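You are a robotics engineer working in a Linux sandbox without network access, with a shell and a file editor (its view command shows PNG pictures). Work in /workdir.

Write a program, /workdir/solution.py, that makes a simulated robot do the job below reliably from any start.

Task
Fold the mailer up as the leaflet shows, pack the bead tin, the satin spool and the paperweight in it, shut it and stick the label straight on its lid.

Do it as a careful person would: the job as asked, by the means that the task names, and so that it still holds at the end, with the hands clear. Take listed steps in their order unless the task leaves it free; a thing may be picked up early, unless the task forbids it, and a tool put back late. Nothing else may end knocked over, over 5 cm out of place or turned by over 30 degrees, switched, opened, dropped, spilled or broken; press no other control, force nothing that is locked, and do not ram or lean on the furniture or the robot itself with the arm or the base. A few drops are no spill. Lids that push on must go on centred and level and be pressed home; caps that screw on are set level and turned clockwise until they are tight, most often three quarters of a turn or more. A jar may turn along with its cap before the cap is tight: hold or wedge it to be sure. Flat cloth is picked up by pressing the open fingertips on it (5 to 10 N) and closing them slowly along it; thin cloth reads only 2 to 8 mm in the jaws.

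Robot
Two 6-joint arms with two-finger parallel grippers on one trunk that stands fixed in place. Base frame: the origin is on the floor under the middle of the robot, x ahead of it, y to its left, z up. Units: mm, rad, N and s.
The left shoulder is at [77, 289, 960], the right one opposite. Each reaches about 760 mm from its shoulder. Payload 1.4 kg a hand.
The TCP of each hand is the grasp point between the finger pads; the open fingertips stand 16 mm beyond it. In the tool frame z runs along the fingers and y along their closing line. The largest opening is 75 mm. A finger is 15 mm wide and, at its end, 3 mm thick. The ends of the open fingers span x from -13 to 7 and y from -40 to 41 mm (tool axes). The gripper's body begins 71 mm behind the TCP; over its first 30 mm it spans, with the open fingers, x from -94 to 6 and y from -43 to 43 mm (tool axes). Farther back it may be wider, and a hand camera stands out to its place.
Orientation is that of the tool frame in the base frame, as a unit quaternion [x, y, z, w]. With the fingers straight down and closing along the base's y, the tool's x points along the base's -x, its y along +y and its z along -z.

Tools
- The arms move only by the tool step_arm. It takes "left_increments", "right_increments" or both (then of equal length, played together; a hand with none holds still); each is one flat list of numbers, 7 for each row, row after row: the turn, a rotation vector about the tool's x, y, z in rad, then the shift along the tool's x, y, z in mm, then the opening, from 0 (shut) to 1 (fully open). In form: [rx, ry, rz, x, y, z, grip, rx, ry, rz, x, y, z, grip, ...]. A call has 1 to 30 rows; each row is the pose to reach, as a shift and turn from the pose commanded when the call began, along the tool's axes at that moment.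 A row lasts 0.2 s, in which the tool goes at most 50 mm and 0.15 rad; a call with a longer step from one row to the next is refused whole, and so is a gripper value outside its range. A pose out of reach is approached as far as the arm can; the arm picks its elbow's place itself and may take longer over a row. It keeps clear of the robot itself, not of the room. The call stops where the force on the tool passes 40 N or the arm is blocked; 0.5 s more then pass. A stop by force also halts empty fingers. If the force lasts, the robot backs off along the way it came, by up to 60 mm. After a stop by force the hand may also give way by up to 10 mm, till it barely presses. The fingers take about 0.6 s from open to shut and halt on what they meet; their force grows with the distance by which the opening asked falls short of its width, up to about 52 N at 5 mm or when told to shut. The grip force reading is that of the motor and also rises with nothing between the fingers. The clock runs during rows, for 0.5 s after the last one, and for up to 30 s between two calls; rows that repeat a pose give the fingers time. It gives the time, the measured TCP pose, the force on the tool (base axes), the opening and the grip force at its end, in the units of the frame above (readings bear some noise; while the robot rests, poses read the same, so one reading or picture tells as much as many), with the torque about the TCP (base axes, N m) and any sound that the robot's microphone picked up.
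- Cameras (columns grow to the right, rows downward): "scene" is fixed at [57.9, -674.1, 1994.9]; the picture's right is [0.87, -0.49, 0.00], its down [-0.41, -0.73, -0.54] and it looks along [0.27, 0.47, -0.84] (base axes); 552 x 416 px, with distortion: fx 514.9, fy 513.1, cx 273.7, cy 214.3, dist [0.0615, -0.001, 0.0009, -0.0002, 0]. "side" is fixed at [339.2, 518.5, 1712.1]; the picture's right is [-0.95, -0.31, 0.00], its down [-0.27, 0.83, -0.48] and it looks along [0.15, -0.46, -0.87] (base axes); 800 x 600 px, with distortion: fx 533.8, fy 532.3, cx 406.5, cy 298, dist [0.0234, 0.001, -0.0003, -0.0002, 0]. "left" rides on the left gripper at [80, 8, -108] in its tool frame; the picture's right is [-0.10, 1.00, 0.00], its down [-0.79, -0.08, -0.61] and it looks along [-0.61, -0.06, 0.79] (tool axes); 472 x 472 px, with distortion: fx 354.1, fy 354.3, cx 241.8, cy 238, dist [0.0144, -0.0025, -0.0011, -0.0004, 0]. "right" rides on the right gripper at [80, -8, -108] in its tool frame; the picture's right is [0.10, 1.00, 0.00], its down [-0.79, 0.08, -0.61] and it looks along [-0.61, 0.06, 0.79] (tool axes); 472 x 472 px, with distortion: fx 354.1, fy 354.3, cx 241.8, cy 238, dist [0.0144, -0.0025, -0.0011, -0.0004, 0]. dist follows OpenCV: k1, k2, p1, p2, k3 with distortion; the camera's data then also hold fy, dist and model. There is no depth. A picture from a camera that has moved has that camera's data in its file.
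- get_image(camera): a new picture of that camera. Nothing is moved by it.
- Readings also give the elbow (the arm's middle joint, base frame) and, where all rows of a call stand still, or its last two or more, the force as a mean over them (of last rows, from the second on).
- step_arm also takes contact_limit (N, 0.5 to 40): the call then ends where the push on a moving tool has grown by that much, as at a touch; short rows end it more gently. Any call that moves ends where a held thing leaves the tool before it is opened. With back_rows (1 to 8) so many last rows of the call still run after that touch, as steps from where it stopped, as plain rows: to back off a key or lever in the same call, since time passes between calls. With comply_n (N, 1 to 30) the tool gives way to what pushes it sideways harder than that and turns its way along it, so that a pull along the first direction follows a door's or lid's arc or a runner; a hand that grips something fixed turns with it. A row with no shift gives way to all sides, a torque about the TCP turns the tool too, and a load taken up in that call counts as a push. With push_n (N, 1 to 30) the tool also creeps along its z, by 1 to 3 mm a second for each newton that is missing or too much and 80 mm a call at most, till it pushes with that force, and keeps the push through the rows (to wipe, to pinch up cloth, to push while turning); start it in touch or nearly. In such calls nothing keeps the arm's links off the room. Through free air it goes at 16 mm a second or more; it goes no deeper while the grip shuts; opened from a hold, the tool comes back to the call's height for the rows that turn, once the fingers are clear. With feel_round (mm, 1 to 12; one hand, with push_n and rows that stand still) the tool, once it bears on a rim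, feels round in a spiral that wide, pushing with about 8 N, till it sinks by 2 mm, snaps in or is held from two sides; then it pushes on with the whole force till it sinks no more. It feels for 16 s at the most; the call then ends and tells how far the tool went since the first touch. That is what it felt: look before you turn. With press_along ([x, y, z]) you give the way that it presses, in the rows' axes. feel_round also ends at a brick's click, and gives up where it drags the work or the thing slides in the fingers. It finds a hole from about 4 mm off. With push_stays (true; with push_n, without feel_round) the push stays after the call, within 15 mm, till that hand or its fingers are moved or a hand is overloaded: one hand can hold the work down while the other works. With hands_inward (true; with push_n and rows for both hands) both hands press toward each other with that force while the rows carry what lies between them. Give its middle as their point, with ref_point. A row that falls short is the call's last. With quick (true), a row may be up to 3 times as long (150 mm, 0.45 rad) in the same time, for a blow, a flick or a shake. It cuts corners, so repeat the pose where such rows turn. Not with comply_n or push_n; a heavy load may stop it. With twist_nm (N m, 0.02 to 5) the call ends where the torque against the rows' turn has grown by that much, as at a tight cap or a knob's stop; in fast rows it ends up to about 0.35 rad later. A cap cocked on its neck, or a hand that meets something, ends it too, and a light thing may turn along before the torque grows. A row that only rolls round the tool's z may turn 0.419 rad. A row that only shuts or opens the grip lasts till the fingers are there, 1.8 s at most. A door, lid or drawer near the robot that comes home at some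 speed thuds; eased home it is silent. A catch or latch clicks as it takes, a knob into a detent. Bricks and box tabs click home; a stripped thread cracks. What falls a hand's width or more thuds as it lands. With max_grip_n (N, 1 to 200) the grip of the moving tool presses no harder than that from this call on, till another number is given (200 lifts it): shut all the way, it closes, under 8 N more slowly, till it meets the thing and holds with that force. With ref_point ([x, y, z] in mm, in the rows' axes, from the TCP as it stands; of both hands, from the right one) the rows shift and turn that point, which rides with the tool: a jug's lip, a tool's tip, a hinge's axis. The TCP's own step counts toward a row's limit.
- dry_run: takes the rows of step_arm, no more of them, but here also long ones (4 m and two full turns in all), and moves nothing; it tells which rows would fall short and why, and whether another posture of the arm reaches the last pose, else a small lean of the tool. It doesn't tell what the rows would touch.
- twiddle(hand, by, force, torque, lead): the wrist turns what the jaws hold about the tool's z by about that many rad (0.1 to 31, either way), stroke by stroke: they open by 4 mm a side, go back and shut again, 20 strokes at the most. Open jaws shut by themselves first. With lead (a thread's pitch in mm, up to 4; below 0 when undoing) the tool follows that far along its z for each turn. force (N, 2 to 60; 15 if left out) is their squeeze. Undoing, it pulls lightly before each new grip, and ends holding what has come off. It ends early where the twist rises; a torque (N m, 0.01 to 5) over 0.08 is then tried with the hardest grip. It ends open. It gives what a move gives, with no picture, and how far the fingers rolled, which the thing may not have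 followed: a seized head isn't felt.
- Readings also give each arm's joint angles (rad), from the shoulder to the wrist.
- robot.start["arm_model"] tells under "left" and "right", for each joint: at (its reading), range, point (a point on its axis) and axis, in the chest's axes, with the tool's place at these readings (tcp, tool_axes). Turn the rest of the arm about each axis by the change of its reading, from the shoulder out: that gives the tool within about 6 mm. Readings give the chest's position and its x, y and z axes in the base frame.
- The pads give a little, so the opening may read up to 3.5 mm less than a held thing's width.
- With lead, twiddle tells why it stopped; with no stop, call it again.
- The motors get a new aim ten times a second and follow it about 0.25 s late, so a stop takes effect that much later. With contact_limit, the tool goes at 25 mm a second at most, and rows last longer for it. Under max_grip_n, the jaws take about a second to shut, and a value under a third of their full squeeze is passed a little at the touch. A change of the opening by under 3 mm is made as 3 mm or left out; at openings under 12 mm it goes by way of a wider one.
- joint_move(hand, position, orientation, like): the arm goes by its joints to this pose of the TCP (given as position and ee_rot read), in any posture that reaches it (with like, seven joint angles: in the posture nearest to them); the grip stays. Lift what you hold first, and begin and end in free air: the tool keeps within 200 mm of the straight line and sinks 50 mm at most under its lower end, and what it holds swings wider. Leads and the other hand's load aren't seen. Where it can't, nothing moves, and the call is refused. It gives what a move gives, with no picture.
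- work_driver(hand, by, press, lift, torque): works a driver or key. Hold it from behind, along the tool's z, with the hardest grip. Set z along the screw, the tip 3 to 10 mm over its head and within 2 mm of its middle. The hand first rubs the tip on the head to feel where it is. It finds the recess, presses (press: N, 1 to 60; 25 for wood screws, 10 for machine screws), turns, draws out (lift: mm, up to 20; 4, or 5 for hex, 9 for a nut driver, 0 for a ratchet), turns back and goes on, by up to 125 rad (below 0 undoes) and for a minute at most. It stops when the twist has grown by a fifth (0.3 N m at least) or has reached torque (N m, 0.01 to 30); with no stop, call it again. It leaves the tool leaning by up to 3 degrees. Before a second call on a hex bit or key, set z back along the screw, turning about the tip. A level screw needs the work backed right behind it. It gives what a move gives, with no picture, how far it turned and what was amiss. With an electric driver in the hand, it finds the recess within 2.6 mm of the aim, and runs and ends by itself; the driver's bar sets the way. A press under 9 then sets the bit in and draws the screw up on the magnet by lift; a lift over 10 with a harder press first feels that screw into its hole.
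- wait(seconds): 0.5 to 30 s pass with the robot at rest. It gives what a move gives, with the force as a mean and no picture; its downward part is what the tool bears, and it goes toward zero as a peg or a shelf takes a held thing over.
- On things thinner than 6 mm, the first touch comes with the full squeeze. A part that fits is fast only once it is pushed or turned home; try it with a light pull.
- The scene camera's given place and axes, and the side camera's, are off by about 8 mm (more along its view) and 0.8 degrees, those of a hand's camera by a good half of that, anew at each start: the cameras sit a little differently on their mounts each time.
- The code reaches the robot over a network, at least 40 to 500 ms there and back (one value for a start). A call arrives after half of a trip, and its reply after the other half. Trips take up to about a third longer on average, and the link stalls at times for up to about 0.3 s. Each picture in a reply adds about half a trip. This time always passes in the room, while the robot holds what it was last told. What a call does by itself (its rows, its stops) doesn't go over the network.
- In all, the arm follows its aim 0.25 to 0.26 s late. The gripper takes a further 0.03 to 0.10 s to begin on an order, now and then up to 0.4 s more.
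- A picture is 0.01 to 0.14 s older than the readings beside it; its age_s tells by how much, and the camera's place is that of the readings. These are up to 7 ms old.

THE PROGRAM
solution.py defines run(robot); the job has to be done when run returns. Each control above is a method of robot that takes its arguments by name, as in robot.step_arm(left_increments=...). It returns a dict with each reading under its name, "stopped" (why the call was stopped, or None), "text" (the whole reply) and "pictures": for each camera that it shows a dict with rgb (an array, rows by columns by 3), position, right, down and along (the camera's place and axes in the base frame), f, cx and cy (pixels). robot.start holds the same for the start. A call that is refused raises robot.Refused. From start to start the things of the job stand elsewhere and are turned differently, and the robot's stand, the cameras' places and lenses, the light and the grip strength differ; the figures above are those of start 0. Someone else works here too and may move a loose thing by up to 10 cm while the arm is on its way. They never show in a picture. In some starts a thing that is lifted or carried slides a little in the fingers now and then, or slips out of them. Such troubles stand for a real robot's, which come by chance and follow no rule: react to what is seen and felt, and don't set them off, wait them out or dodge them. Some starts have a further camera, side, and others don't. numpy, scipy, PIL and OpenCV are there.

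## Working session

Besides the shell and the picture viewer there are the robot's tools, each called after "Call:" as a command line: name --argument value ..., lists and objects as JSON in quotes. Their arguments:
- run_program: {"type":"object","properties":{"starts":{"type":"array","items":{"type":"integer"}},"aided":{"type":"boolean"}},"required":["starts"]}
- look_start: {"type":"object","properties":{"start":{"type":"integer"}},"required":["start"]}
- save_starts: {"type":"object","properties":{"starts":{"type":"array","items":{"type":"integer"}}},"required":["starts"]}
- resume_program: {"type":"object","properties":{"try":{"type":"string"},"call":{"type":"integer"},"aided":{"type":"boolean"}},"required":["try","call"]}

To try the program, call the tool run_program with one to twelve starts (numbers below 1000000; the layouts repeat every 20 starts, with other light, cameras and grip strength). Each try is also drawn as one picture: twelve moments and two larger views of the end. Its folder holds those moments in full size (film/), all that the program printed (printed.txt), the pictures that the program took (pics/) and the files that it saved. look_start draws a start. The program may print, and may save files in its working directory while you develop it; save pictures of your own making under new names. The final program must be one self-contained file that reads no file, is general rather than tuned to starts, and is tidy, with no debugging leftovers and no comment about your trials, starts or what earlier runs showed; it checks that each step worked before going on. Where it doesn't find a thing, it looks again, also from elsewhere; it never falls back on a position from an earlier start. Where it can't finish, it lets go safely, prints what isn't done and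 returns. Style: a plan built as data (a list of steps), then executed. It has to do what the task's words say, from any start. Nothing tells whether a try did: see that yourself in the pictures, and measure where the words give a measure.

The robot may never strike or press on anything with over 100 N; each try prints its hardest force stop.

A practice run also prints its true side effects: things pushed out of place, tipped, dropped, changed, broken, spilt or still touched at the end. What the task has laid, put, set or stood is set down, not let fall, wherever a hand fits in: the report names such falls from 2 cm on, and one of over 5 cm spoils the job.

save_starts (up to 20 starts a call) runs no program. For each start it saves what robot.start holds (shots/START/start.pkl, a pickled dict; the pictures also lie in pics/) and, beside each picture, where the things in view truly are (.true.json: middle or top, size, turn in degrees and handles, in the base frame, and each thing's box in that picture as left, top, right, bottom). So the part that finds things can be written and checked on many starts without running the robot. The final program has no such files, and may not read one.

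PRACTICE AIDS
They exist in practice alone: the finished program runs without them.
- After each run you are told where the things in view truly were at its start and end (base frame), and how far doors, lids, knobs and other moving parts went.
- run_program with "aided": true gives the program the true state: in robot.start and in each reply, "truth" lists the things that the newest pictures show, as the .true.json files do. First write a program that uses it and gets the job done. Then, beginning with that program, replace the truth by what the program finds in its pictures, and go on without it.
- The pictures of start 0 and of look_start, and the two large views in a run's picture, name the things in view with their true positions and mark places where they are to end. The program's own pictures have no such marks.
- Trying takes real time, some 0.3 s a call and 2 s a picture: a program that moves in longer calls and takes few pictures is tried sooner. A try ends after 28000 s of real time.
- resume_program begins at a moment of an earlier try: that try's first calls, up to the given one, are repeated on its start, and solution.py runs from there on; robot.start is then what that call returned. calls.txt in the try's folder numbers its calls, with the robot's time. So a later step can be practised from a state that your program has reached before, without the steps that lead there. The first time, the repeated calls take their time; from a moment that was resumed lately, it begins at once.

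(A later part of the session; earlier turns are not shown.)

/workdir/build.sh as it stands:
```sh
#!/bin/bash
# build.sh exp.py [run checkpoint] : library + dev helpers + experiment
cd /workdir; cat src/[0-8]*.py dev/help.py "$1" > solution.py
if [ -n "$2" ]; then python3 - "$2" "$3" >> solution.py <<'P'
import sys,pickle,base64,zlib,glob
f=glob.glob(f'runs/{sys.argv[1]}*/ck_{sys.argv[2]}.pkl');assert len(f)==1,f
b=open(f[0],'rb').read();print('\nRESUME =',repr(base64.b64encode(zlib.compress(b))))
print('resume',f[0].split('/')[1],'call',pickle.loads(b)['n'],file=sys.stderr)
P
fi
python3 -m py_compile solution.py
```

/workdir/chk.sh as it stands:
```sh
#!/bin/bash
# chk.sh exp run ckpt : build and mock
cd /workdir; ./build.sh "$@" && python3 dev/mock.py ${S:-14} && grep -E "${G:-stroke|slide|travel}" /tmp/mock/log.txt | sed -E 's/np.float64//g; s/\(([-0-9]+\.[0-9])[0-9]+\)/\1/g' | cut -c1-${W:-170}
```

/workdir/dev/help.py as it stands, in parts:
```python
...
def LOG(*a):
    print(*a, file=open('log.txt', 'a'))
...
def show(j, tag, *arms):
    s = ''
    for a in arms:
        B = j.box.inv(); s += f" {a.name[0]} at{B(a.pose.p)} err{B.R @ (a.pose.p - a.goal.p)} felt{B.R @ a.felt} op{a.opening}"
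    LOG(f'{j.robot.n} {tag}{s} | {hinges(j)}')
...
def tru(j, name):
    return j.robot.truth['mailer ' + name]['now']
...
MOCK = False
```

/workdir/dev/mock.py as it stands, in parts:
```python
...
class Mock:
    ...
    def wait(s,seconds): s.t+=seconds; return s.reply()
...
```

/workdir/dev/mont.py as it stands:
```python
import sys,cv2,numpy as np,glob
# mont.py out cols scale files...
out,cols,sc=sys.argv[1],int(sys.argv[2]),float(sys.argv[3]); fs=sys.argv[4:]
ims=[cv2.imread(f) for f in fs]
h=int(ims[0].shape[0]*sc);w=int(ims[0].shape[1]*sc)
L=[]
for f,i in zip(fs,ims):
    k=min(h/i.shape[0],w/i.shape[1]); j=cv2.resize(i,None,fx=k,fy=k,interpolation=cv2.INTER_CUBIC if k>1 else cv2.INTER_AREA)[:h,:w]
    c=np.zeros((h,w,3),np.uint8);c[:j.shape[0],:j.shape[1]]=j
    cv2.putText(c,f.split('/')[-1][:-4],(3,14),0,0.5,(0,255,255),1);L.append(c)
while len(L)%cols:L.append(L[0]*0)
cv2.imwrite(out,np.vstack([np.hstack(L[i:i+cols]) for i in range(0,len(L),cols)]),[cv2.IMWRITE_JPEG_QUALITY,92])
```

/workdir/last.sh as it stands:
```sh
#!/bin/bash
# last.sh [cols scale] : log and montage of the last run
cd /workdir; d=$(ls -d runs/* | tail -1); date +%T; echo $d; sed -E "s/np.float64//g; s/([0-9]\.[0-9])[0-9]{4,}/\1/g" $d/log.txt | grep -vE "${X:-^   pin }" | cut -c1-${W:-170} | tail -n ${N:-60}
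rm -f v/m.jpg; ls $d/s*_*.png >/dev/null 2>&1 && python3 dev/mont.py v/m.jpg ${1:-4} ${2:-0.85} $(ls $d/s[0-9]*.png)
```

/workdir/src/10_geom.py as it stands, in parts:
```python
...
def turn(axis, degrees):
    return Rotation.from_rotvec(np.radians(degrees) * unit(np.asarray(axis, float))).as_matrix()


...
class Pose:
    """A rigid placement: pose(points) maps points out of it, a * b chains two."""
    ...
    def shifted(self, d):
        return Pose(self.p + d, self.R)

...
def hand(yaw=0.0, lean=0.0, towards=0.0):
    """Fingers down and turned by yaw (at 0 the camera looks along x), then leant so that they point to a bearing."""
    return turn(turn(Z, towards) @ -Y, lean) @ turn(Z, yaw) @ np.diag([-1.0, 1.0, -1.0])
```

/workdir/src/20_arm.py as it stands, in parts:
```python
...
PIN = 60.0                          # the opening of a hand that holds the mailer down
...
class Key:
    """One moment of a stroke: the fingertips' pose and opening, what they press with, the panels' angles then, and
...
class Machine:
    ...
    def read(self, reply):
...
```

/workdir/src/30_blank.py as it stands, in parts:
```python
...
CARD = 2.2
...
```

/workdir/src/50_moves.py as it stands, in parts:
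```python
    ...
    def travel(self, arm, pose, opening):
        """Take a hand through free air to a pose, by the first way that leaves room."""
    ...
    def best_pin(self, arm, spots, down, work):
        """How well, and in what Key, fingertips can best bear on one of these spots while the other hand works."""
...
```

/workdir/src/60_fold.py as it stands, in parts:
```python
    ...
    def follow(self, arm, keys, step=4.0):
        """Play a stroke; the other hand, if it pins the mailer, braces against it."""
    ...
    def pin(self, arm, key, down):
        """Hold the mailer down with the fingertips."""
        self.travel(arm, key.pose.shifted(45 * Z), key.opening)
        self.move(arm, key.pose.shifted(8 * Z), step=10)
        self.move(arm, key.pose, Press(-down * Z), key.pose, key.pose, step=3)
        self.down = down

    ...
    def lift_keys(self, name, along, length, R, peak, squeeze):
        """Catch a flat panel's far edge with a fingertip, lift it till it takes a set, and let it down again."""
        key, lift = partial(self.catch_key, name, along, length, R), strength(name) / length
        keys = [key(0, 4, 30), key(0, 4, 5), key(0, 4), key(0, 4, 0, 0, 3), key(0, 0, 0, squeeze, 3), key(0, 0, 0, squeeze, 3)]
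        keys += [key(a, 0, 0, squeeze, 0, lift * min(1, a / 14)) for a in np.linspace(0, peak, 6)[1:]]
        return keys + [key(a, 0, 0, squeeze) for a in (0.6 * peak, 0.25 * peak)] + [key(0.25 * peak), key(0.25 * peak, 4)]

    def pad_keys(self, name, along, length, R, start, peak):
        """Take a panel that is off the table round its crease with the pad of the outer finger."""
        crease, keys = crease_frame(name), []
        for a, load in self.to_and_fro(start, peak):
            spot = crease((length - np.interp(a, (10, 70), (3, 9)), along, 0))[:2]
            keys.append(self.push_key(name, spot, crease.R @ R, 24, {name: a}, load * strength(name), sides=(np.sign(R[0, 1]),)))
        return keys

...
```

Call:
resume_program --try "036_start14" --call 77 --aided true

```text
start 14: the program ran to its end; ended at 194 s after 17 calls; force stops 0; side effects: none; picture: runs/040_start14/film.png
truly, at the start (base frame, mm): mailer middle [356.0, 108.0, 741.0], turned -88.0 degrees; bead tin middle [399.0, -214.0, 758.0], turned -74.0 degrees; mailer inside top [360.0, 108.0, 743.0], turned -88.0 degrees; satin spool middle [312.0, -230.0, 758.0], turned -74.0 degrees; paperweight middle [482.0, -185.0, 758.0], turned -68.0 degrees; label middle [371.0, 424.0, 815.0], turned -107.0 degrees; mailer left outer wall middle [352.0, 228.0, 741.0], turned to -0.0 degrees (shut 90.0, open 0.0); mailer left wall top middle [350.0, 263.0, 741.0], turned to 0.0 degrees (shut 90.0, open 0.0); mailer left front ear middle [268.0, 213.0, 741.0], turned to -0.0 degrees (shut 90.0, open 0.0); mailer left back ear middle [436.0, 220.0, 741.0], turned to 0.0 degrees (shut 90.0, open 0.0); mailer front wall middle [271.0, 105.0, 741.0], turned to 0.0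 degrees (shut 90.0, open 0.0); mailer left inner wall middle [349.0, 297.0, 741.0], turned to 0.0 degrees (shut 90.0, open 0.0); mailer back wall middle [442.0, 111.0, 741.0], turned to -0.0 degrees (shut 90.0, open 0.0); mailer left lid wing middle [522.0, 215.0, 741.0], turned to 0.0 degrees (shut 90.0, open 0.0); mailer lid middle [526.0, 115.0, 741.0], turned to -0.0 degrees (shut 90.0, open 0.0); mailer right outer wall middle [361.0, -12.0, 741.0], turned to -0.0 degrees (shut 90.0, open 0.0)
truly, at the end (base frame, mm): mailer middle [375.0, 96.0, 742.0], turned -87.0 degrees; bead tin middle [399.0, -214.0, 758.0], turned -74.0 degrees; mailer inside top [379.0, 96.0, 743.0], turned -87.0 degrees; satin spool middle [312.0, -230.0, 758.0], turned -74.0 degrees; paperweight middle [482.0, -185.0, 758.0], turned -68.0 degrees; label middle [371.0, 424.0, 815.0], turned -107.0 degrees; label feeder middle [408.0, 412.0, 777.0], turned -107.0 degrees; mailer left inner wall middle [366.0, 285.0, 742.0], turned to 0.0 degrees (shut 90.0, open 0.0); mailer left wall top middle [368.0, 251.0, 742.0], turned to 0.0 degrees (shut 90.0, open 0.0); mailer left outer wall middle [369.0, 216.0, 742.0], turned to 0.1 degrees (shut 90.0, open 0.0); mailer left front ear middle [286.0, 201.0, 742.0], turned to 0.0 degrees (shut 90.0, open 0.0); order picking board middle [398.0, -209.0, 744.0], turned -74.0 degrees; mailer left back ear middle [447.0, 207.0, 763.0], turned to 18.5 degrees (shut 90.0, open 0.0); mailer left lid wing middle [526.0, 204.0, 797.0], turned to 0.0 degrees (shut 90.0, open 0.0); mailer front wall middle [290.0, 92.0, 742.0], turned to 0.1 degrees (shut 90.0, open 0.0); mailer right inner wall middle [385.0, -93.0, 742.0], turned to -0.0 degrees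 (shut 90.0, open 0.0)
truly, parts that move: mailer left outer wall turns from 90 (shut) to 0 (open) degrees: -0 at the start, -0 to 0.1 on the way, 0.1 at the end; mailer left wall top turns from 90 (shut) to 0 (open) degrees: 0 at the start, 0 to 0 on the way, 0 at the end; mailer left front ear turns from 90 (shut) to 0 (open) degrees: -0 at the start, -0 to -0 on the way, 0 at the end; mailer left back ear turns from 90 (shut) to 0 (open) degrees: 0 at the start, 0 to 42.6 on the way, 18.5 at the end; mailer front wall turns from 90 (shut) to 0 (open) degrees: 0 at the start, 0 to 0.1 on the way, 0.1 at the end; mailer left inner wall turns from 90 (shut) to 0 (open) degrees: 0 at the start, 0 to 0 on the way, 0 at the end; mailer back wall turns from 90 (shut) to 0 (open) degrees: -0 at the start, -0 to 70.1 on the way, 28.9 at the end; mailer left lid wing turns from 90 (shut) to 0 (open) degrees: 0 at the start, 0 to 0 on the way, 0 at the end
EXC
```

```bash
cd /workdir && N=90 X='^   pin |slants|stroke' ./last.sh
```

```text
01:05:59
runs/040_start14
80 pin r at[21.3 32.   6.1] err[1.3 2.  0.9] felt[ -0.7  -1.2 -12.6] op60.0 | M375,96,741 3 t0 
82 {' back ear': 0} l at[ 73.8 123.1   3.3] err[-0.7 -0.3  0.2] felt[ 0.1 -8.  -3. ] op24.8 | M375,96,741 3 t0 
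83 {' back ear': 16} l at[ 73.5 121.6  16. ] err[-1.   0.3 -1.1] felt[-0.  -8.  -0.3] op24.8 | M375,96,741 3 t0 Lbe=15.6
84 {' back ear': 7} l at[ 73.3 121.5   9.5] err[-1.2 -1.6  0.5] felt[ 0.2 -7.9 -1.7] op24.8 | M375,96,741 3 t0 Lbe=7.6
85 {' back ear': 8} l at[ 74.5 120.6   5.1] err[-3.   1.1  0.1] felt[ 0.4 -1.   0.3] op24.2 | M375,96,741 3 t0 Lbe=6.6
86 {' back ear': 38} l at[ 87.5 105.1  34.6] err[-2.  -2.1  2.1] felt[ 0.9 -1.   0.9] op24.2 | M375,96,741 3 t0 Lbe=42.6
87 {'back wall': 10, ' back ear': 38} l at[95.4 80.2 16.4] err[-0.8 -1.1 -2.5] felt[-0.6 -3.5  4.3] op24.6 | M375,96,741 3 t0 Lbe=38.9 bw=9.5
88 {'back wall': 39, ' back ear': 38} l at[86.1 80.6 32.4] err[ 2.3 -0.7 -5.8] felt[-5.6 -2.3  7.3] op24.8 | M375,96,741 3 t0 Lbe=39.8 bw=33.8
89 {'back wall': 68, ' back ear': 38} l at[65.7 80.5 46.6] err[ 2.3 -0.7 -2.9] felt[-7.3 -2.4  4.3] op24.6 | M375,96,741 3 t0 Lbe=37.1 bw=70.1
90 {'back wall': 47, ' back ear': 38} l at[79.6 80.1 41.2] err[ 1.  -1.2 -1.3] felt[-2.7  0.1  3. ] op24.4 | M375,96,741 3 t0 Lbe=36.6 bw=50.3
91 {'back wall': 27, ' back ear': 38} l at[ 81.7 121.1  56.1] err[-0.1  0.4 -4.3] felt[0.2 0.1 1. ] op24.2 | M375,96,741 3 t0 Lbe=18.5 bw=28.9
== ckpt bstart call 94 t 194.0
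Traceback (most recent call last):
  File "solution.py", line 1085, in run
    experiment(j)
    ~~~~~~~~~~^^^
  File "solution.py", line 1112, in experiment
    j.raise_back(95); snap(j,'b','side'); sync(j); ckpt(j,'back1')
    ~~~~~~~~~~~~^^^^
  File "solution.py", line 984, in raise_back
    raise Failed(f"there is no room to fold the {touching[0]}")
<run_path>.Failed: there is no room to fold the left lid wing
```

```bash
cd /workdir && cat > dev/e6.py <<'P'
def experiment(j):
    L,R=j.arms
    ear='left front ear'; Rh=turn(Y,12)@hand(-90)
    j.pin(R,Key(j.box*Pose((-60,-20,CARD),hand(-30)),PIN),12)
    keys=j.lift_keys(ear,0,50.4,Rh,27,8)
    j.travel(L,keys[0].pose,24); j.follow(L,keys[1:]); j.angles[ear]=8
    for peak,dwell in ((70,0),(70,28),(70,0),(70,0),(100,0),(130,0),(130,28),(155,0),(172,0)):
        ks=j.pad_keys(ear,0,50.4,Rh,j.angles[ear],peak)
        j.follow(L,ks[:-5]); show(j,f'peak {peak}',L)
        if dwell: j.read(j.robot.wait(seconds=dwell)); j.follow(L,[ks[-6]]); show(j,'dwelt',L)
        back=j.pad_keys(ear,0,50.4,Rh,max(5,.5*peak-25),peak)[:-5][::-1]
        j.follow(L,[Key(k.pose,24) for k in back]); show(j,'  rest',L)
        if not MOCK: j.angles[ear]=tru(j,ear)
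    j.read(j.robot.wait(seconds=28)); j.follow(L,[Key(back[-1].pose,24)]); show(j,'  later',L)
P
./chk.sh dev/e6.py 036 slid
```

```text
mock t 204 okresume 036_start14 call 77
```

Call:
resume_program --try "036_start14" --call 77 --aided true

```text
start 14: the program ran to its end; ended at 294 s after 26 calls; force stops 0; side effects: order box is still touched; order box front is still touched; order box left front ear is still touched; picture: runs/041_start14/film.png
truly, at the start (base frame, mm): mailer middle [356.0, 108.0, 741.0], turned -88.0 degrees; bead tin middle [399.0, -214.0, 758.0], turned -74.0 degrees; mailer inside top [360.0, 108.0, 743.0], turned -88.0 degrees; satin spool middle [312.0, -230.0, 758.0], turned -74.0 degrees; paperweight middle [482.0, -185.0, 758.0], turned -68.0 degrees; label middle [371.0, 424.0, 815.0], turned -107.0 degrees; mailer left outer wall middle [352.0, 228.0, 741.0], turned to -0.0 degrees (shut 90.0, open 0.0); mailer left wall top middle [350.0, 263.0, 741.0], turned to 0.0 degrees (shut 90.0, open 0.0); mailer left front ear middle [268.0, 213.0, 741.0], turned to -0.0 degrees (shut 90.0, open 0.0); mailer left back ear middle [436.0, 220.0, 741.0], turned to 0.0 degrees (shut 90.0, open 0.0); mailer front wall middle [271.0, 105.0, 741.0], turned to 0.0 degrees (shut 90.0, open 0.0); mailer left inner wall middle [349.0, 297.0, 741.0], turned to 0.0 degrees (shut 90.0, open 0.0); mailer back wall middle [442.0, 111.0, 741.0], turned to -0.0 degrees (shut 90.0, open 0.0); mailer left lid wing middle [522.0, 215.0, 741.0], turned to 0.0 degrees (shut 90.0, open 0.0); mailer lid middle [526.0, 115.0, 741.0], turned to -0.0 degrees (shut 90.0, open 0.0); mailer right outer wall middle [361.0, -12.0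, 741.0], turned to -0.0 degrees (shut 90.0, open 0.0)
truly, at the end (base frame, mm): mailer middle [375.0, 95.0, 741.0], turned -87.0 degrees; bead tin middle [399.0, -214.0, 758.0], turned -74.0 degrees; mailer inside top [379.0, 95.0, 743.0], turned -87.0 degrees; satin spool middle [312.0, -230.0, 758.0], turned -74.0 degrees; paperweight middle [482.0, -185.0, 758.0], turned -68.0 degrees; label middle [371.0, 424.0, 815.0], turned -107.0 degrees; mailer front wall middle [290.0, 90.0, 741.0], turned to 0.0 degrees (shut 90.0, open 0.0); mailer left front ear middle [287.0, 163.0, 762.0], turned to 119.5 degrees (shut 90.0, open 0.0); mailer right front ear middle [298.0, -18.0, 741.0], turned to 0.0 degrees (shut 90.0, open 0.0); mailer left outer wall middle [368.0, 215.0, 742.0], turned to 0.0 degrees (shut 90.0, open 0.0); mailer right outer wall middle [383.0, -25.0, 742.0], turned to 0.1 degrees (shut 90.0, open 0.0); mailer left wall top middle [366.0, 250.0, 742.0], turned to -0.0 degrees (shut 90.0, open 0.0); mailer back wall middle [461.0, 100.0, 742.0], turned to -0.0 degrees (shut 90.0, open 0.0); mailer right wall top middle [385.0, -59.0, 742.0], turned to -0.0 degrees (shut 90.0, open 0.0); mailer left inner wall middle [364.0, 284.0, 742.0], turned to -0.0 degrees (shut 90.0, open 0.0); mailer right back ear middle [466.0, -8.0, 742.0], turned to 0.0 degrees (shut 90.0, open 0.0)
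truly, parts that move: mailer left outer wall turns from 90 (shut) to 0 (open) degrees: -0 at the start, -0 to 0.1 on the way, 0 at the end; mailer left wall top turns from 90 (shut) to 0 (open) degrees: 0 at the start, 0 to 0 on the way, -0 at the end; mailer left front ear turns from 90 (shut) to 0 (open) degrees: -0 at the start, -0 to 121.1 on the way, 119.5 at the end; mailer left back ear turns from 90 (shut) to 0 (open) degrees: 0 at the start, 0 to 0.2 on the way, 0.2 at the end; mailer front wall turns from 90 (shut) to 0 (open) degrees: 0 at the start, 0 to 0.1 on the way, 0 at the end; mailer left inner wall turns from 90 (shut) to 0 (open) degrees: 0 at the start, 0 to 0 on the way, -0 at the end; mailer back wall turns from 90 (shut) to 0 (open) degrees: -0 at the start, -0 to -0 on the way, -0 at the end; mailer left lid wing turns from 90 (shut) to 0 (open) degrees: 0 at the start, 0 to 0 on the way, 0 at the end
EXC
```

```bash
cd /workdir && N=90 ./last.sh
```

```text
01:09:04
runs/041_start14
84 peak 70 l at[-88.6  95.2  43.1] err[-3.1  5.9  1.4] felt[ 0.6 -3.5 -3.3] op24.2 | M375,95,741 4 t0 Lfe=61.6
85   rest l at[-85.1 120.8   3.7] err[ 0.4 -0.   0.7] felt[ 0.2 -0.5 -1. ] op23.9 | M375,95,741 4 t0 Lfe=5.6
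86 peak 70 l at[-85.7  87.1  42.7] err[-0.2 -2.2  1. ] felt[ 0.1 -0.7 -0.1] op24.2 | M375,95,741 4 t0 Lfe=71.5
88 dwelt l at[-85.4  86.7  43.2] err[ 0.1 -2.7  1.5] felt[ 0.1 -0.7 -0.2] op24.2 | M375,95,741 4 t0 Lfe=72.2
89   rest l at[-86.1 120.    3.6] err[-0.6 -0.8  0.5] felt[ 0.3 -0.1 -0.2] op24.2 | M375,95,741 4 t0 Lfe=6.0
90 peak 70 l at[-86.4  87.7  43.7] err[-1.  -1.6  2. ] felt[ 0.4 -1.4 -1.6] op24.2 | M375,95,741 4 t0 Lfe=70.8
91   rest l at[-85.9 120.6   3.7] err[-0.4 -0.2  0.7] felt[ 0.1 -0.1  0.1] op24.2 | M375,95,741 4 t0 Lfe=5.7
92 peak 70 l at[-86.3  88.3  42.3] err[-0.9 -1.1  0.5] felt[ 0.3 -1.3 -0.9] op24.2 | M375,95,741 4 t0 Lfe=70.0
93   rest l at[-86.3 119.9   3.7] err[-0.8 -0.9  0.7] felt[0.2 0.1 0.8] op23.9 | M375,95,741 4 t0 Lfe=5.6
94 peak 100 l at[-85.1  64.2  45.4] err[ 0.4 -2.7  0.8] felt[ 0.1 -1.  -0.9] op24.2 | M375,95,741 4 t0 Lfe=102.7
95   rest l at[-85.8 119.4   9.9] err[-0.3 -0.5 -0.1] felt[ 0.1 -0.   0.1] op24.2 | M375,95,741 4 t0 Lfe=19.7
   call 96 ['the left forearm leant on something, up to 5 N'] None
   call 97 ['the left forearm leant on something, up to 7 N'] None
97 peak 130 l at[-79.2  52.1  39.6] err[6.2 4.9 3.5] felt[-0.2 -1.9 -3.9] op24.2 | M375,95,741 4 t0 Lfe=121.1
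   call 98 ['the left forearm leant on something, up to 7 N'] None
98   rest l at[-85.5 115.9  23.4] err[-0.1  1.4  1. ] felt[-0.  -0.6 -1.8] op24.2 | M375,95,741 4 t0 Lfe=45.9
   call 99 ['the right forearm leant on something, up to 5 N'] None
99 peak 130 l at[-80.9  51.8  42.2] err[4.5 4.6 6.1] felt[ 0.3 -2.6 -6.2] op24.2 | M375,95,741 3 t0 Lfe=119.7
   call 100 ['the right forearm leant on something, up to 5 N'] None
   call 101 ['the left forearm leant on something, up to 4 N'] None
101 dwelt l at[-80.5  51.6  42. ] err[5.  4.4 5.9] felt[ 0.2 -2.7 -6.3] op24.2 | M375,95,741 3 t0 Lfe=120.3
   call 102 ['the left forearm leant on something, up to 4 N'] None
102   rest l at[-86.3 116.3  25.7] err[-0.8  1.7  3.3] felt[ 0.3 -1.2 -4. ] op24.2 | M375,95,741 3 t0 Lfe=48.2
   call 103 ['left hand out of reach, approached as far as the arm can: row 27 (row 27: the arm would meet the other arm; short by 4.0 mm and 0.0 rad)', 'the right forear
Traceback (most recent call last):
  File "solution.py", line 1085, in run
    experiment(j)
    ~~~~~~~~~~^^^
  File "solution.py", line 1113, in experiment
    j.follow(L,ks[:-5]); show(j,f'peak {peak}',L)
    ~~~~~~~~^^^^^^^^^^^
  File "solution.py", line 835, in follow
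    return self.play(rows)
           ~~~~~~~~~^^^^^^
  File "solution.py", line 382, in play
    raise Failed(f"the arm stopped short: {self.reply['stopped'] or 'out of reach'}")
<run_path>.Failed: the arm stopped short: out of reach
```

```bash
cd /workdir && cat > dev/e6.py <<'P'
def experiment(j):
    L,R=j.arms
    ear='left front ear'; Rh=turn(Y,12)@hand(-90)
    sc,pin=j.best_pin(R,[(x,y) for x in (-80,-40) for y in (-70,-40,0)],12,j.pad_keys(ear,0,50.4,Rh,8,170)); LOG(sc)
    j.pin(R,pin,12)
    keys=j.lift_keys(ear,0,50.4,Rh,27,8)
    j.travel(L,keys[0].pose,24); j.follow(L,keys[1:]); j.angles[ear]=8
    first=True
    for peak,dwell in ((70,0),(70,28),(70,0),(100,0),(130,0),(130,28),(155,0),(172,0)):
        ks=j.pad_keys(ear,0,50.4,Rh,j.angles[ear],peak)[:-5]
        j.follow(L,ks if first else [ks[0].shifted(30*Z)]+ks); show(j,f'peak {peak}',L); first=False
        if dwell: j.read(j.robot.wait(seconds=dwell)); j.follow(L,[ks[-1]]); show(j,'dwelt',L)
        back=j.pad_keys(ear,0,50.4,Rh,.57*(peak-10),peak)[:-5][::-1]
        j.follow(L,[Key(k.pose,24) for k in back]+[back[-1].shifted(30*Z)]); show(j,'  rest',L)
        if not MOCK: j.angles[ear]=tru(j,ear)
    j.read(j.robot.wait(seconds=28)); j.follow(L,[back[-1].shifted(30*Z)]); show(j,'  later',L)
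P
G='pin|^[0-9.]+$' ./chk.sh dev/e6.py 036 slid
```

```text
mock t 219 ok
   pin right [-40.  -40.    3.8] 0 [0.5 0.8 0.3] [ 0.   0.3 -1. ] twist 0.42 (35, 'other arm')
14.767745678603047resume 036_start14 call 77
```

Call:
resume_program --try "036_start14" --call 77 --aided true

```text
start 14: the program ran to its end; ended at 344 s after 31 calls; force stops 0; side effects: order box is still touched; picture: runs/042_start14/film.png
truly, at the start (base frame, mm): mailer middle [356.0, 108.0, 741.0], turned -88.0 degrees; bead tin middle [399.0, -214.0, 758.0], turned -74.0 degrees; mailer inside top [360.0, 108.0, 743.0], turned -88.0 degrees; satin spool middle [312.0, -230.0, 758.0], turned -74.0 degrees; paperweight middle [482.0, -185.0, 758.0], turned -68.0 degrees; label middle [371.0, 424.0, 815.0], turned -107.0 degrees; mailer left outer wall middle [352.0, 228.0, 741.0], turned to -0.0 degrees (shut 90.0, open 0.0); mailer left wall top middle [350.0, 263.0, 741.0], turned to 0.0 degrees (shut 90.0, open 0.0); mailer left front ear middle [268.0, 213.0, 741.0], turned to -0.0 degrees (shut 90.0, open 0.0); mailer left back ear middle [436.0, 220.0, 741.0], turned to 0.0 degrees (shut 90.0, open 0.0); mailer front wall middle [271.0, 105.0, 741.0], turned to 0.0 degrees (shut 90.0, open 0.0); mailer left inner wall middle [349.0, 297.0, 741.0], turned to 0.0 degrees (shut 90.0, open 0.0); mailer back wall middle [442.0, 111.0, 741.0], turned to -0.0 degrees (shut 90.0, open 0.0); mailer left lid wing middle [522.0, 215.0, 741.0], turned to 0.0 degrees (shut 90.0, open 0.0); mailer lid middle [526.0, 115.0, 741.0], turned to -0.0 degrees (shut 90.0, open 0.0); mailer right outer wall middle [361.0, -12.0, 741.0], turned to -0.0 degrees (shut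 90.0, open 0.0)
truly, at the end (base frame, mm): mailer middle [374.0, 96.0, 741.0], turned -85.0 degrees; bead tin middle [399.0, -214.0, 758.0], turned -74.0 degrees; mailer inside top [378.0, 96.0, 743.0], turned -85.0 degrees; satin spool middle [312.0, -230.0, 758.0], turned -74.0 degrees; paperweight middle [482.0, -185.0, 758.0], turned -68.0 degrees; label middle [371.0, 424.0, 815.0], turned -107.0 degrees; mailer left front ear middle [283.0, 171.0, 765.0], turned to 95.7 degrees (shut 90.0, open 0.0); mailer front wall middle [289.0, 89.0, 741.0], turned to 0.0 degrees (shut 90.0, open 0.0); mailer right front ear middle [299.0, -20.0, 742.0], turned to 0.0 degrees (shut 90.0, open 0.0); mailer right outer wall middle [383.0, -24.0, 742.0], turned to 0.0 degrees (shut 90.0, open 0.0); mailer right wall top middle [386.0, -59.0, 742.0], turned to -0.0 degrees (shut 90.0, open 0.0); mailer left outer wall middle [364.0, 215.0, 742.0], turned to 0.0 degrees (shut 90.0, open 0.0); mailer back wall middle [459.0, 102.0, 742.0], turned to -0.0 degrees (shut 90.0, open 0.0); mailer right back ear middle [466.0, -6.0, 742.0], turned to 0.0 degrees (shut 90.0, open 0.0); mailer left wall top middle [361.0, 250.0, 742.0], turned to -0.0 degrees (shut 90.0, open 0.0); mailer right inner wall middle [389.0, -93.0, 742.0], turned to -0.0 degrees (shut 90.0, open 0.0)
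truly, parts that move: mailer left outer wall turns from 90 (shut) to 0 (open) degrees: -0 at the start, -0 to 0.1 on the way, 0 at the end; mailer left wall top turns from 90 (shut) to 0 (open) degrees: 0 at the start, 0 to 0 on the way, -0 at the end; mailer left front ear turns from 90 (shut) to 0 (open) degrees: -0 at the start, -0 to 172 on the way, 95.7 at the end; mailer left back ear turns from 90 (shut) to 0 (open) degrees: 0 at the start, 0 to 0.2 on the way, 0.2 at the end; mailer front wall turns from 90 (shut) to 0 (open) degrees: 0 at the start, 0 to 0.1 on the way, 0 at the end; mailer left inner wall turns from 90 (shut) to 0 (open) degrees: 0 at the start, 0 to 0 on the way, -0 at the end; mailer back wall turns from 90 (shut) to 0 (open) degrees: -0 at the start, -0 to -0 on the way, -0 at the end; mailer left lid wing turns from 90 (shut) to 0 (open) degrees: 0 at the start, 0 to 0 on the way, 0 at the end
```

```bash
cd /workdir && N=90 ./last.sh
```

```text
01:12:42
runs/042_start14
14.7
84 peak 70 l at[-86.8  95.   42.6] err[-1.4  5.7  0.9] felt[ 0.3 -3.1 -1.9] op23.9 | M374,95,741 5 t0 Lfe=60.1
85   rest l at[-85.8 117.4  47.5] err[-0.3  0.5 -0.4] felt[-0.2 -0.   0.6] op23.7 | M374,95,741 5 t0 Lfe=28.1
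86 peak 70 l at[-85.7  89.3  42.9] err[-0.3  0.   1.2] felt[ 0.2 -1.6 -1.2] op23.7 | M374,95,741 5 t0 Lfe=67.0
88 dwelt l at[-85.4  88.7  43.5] err[-0.  -0.7  1.8] felt[ 0.3 -1.6 -1.5] op23.7 | M374,95,741 5 t0 Lfe=68.3
89   rest l at[-85.7 117.2  48. ] err[-0.2  0.3  0.1] felt[ 0.1 -0.3 -0.4] op23.7 | M374,95,741 5 t0 Lfe=38.1
90 peak 70 l at[-84.9  88.2  42.4] err[ 0.5 -1.1  0.6] felt[ 0.1 -1.2 -0.7] op23.7 | M374,95,741 5 t0 Lfe=68.6
91   rest l at[-85.3 116.3  47.3] err[ 0.2 -0.7 -0.6] felt[-0.   0.  -0.3] op23.7 | M374,95,741 5 t0 Lfe=35.8
92 peak 100 l at[-85.2  65.   45.3] err[ 0.3 -1.9  0.7] felt[ 0.  -1.1  0. ] op23.7 | M374,95,741 5 t0 Lfe=99.5
93   rest l at[-86.5 108.   58.5] err[-1.1 -0.7 -1.5] felt[0.1 0.3 1.3] op23.7 | M374,95,741 5 t0 Lfe=49.2
95 peak 130 l at[-83.6  45.2  36.1] err[ 1.8 -2.   0.1] felt[-0.3 -0.6 -0.2] op23.7 | M374,95,741 5 t0 Lfe=130.6
96   rest l at[-85.7  96.7  67.4] err[-0.3 -0.2 -1.3] felt[-0.1 -0.  -0. ] op23.7 | M374,95,741 5 t0 Lfe=66.9
97 peak 130 l at[-84.1  44.4  35.5] err[ 1.4 -2.8 -0.6] felt[ 0.  -0.7 -0.5] op23.7 | M374,95,741 5 t0 Lfe=132.1
99 dwelt l at[-84.1  44.   35.4] err[ 1.3 -3.2 -0.6] felt[ 0.2 -0.5 -0. ] op23.7 | M374,95,741 5 t0 Lfe=132.6
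100   rest l at[-86.   96.8  68.1] err[-0.5 -0.2 -0.7] felt[ 0.1 -0.2 -0.6] op23.7 | M374,95,741 5 t0 Lfe=78.8
102 peak 155 l at[-83.6  34.8  21.4] err[ 1.8 -1.1 -0.8] felt[-0.1 -0.4 -0.6] op23.7 | M374,95,741 5 t0 Lfe=156.9
103   rest l at[-85.5  85.3  71.6] err[-0.  -0.2 -1.5] felt[-0.1  0.1  0.3] op23.7 | M374,96,741 5 t0 Lfe=86.6
105 peak 172 l at[-83.7  31.4  11.8] err[ 1.7 -0.8  1.1] felt[-0.  -0.3 -1.7] op23.7 | M374,96,741 5 t0 Lfe=172.0
106   rest l at[-86.5  78.2  73.9] err[-1.   0.1 -0.8] felt[ 0. -0. -0.] op23.7 | M374,96,741 5 t0 Lfe=95.7
108   later l at[-85.   77.6  74.9] err[ 0.4 -0.5  0.1] felt[-0.  -0.2 -0.6] op23.7 | M374,96,741 5 t0 Lfe=95.7
```

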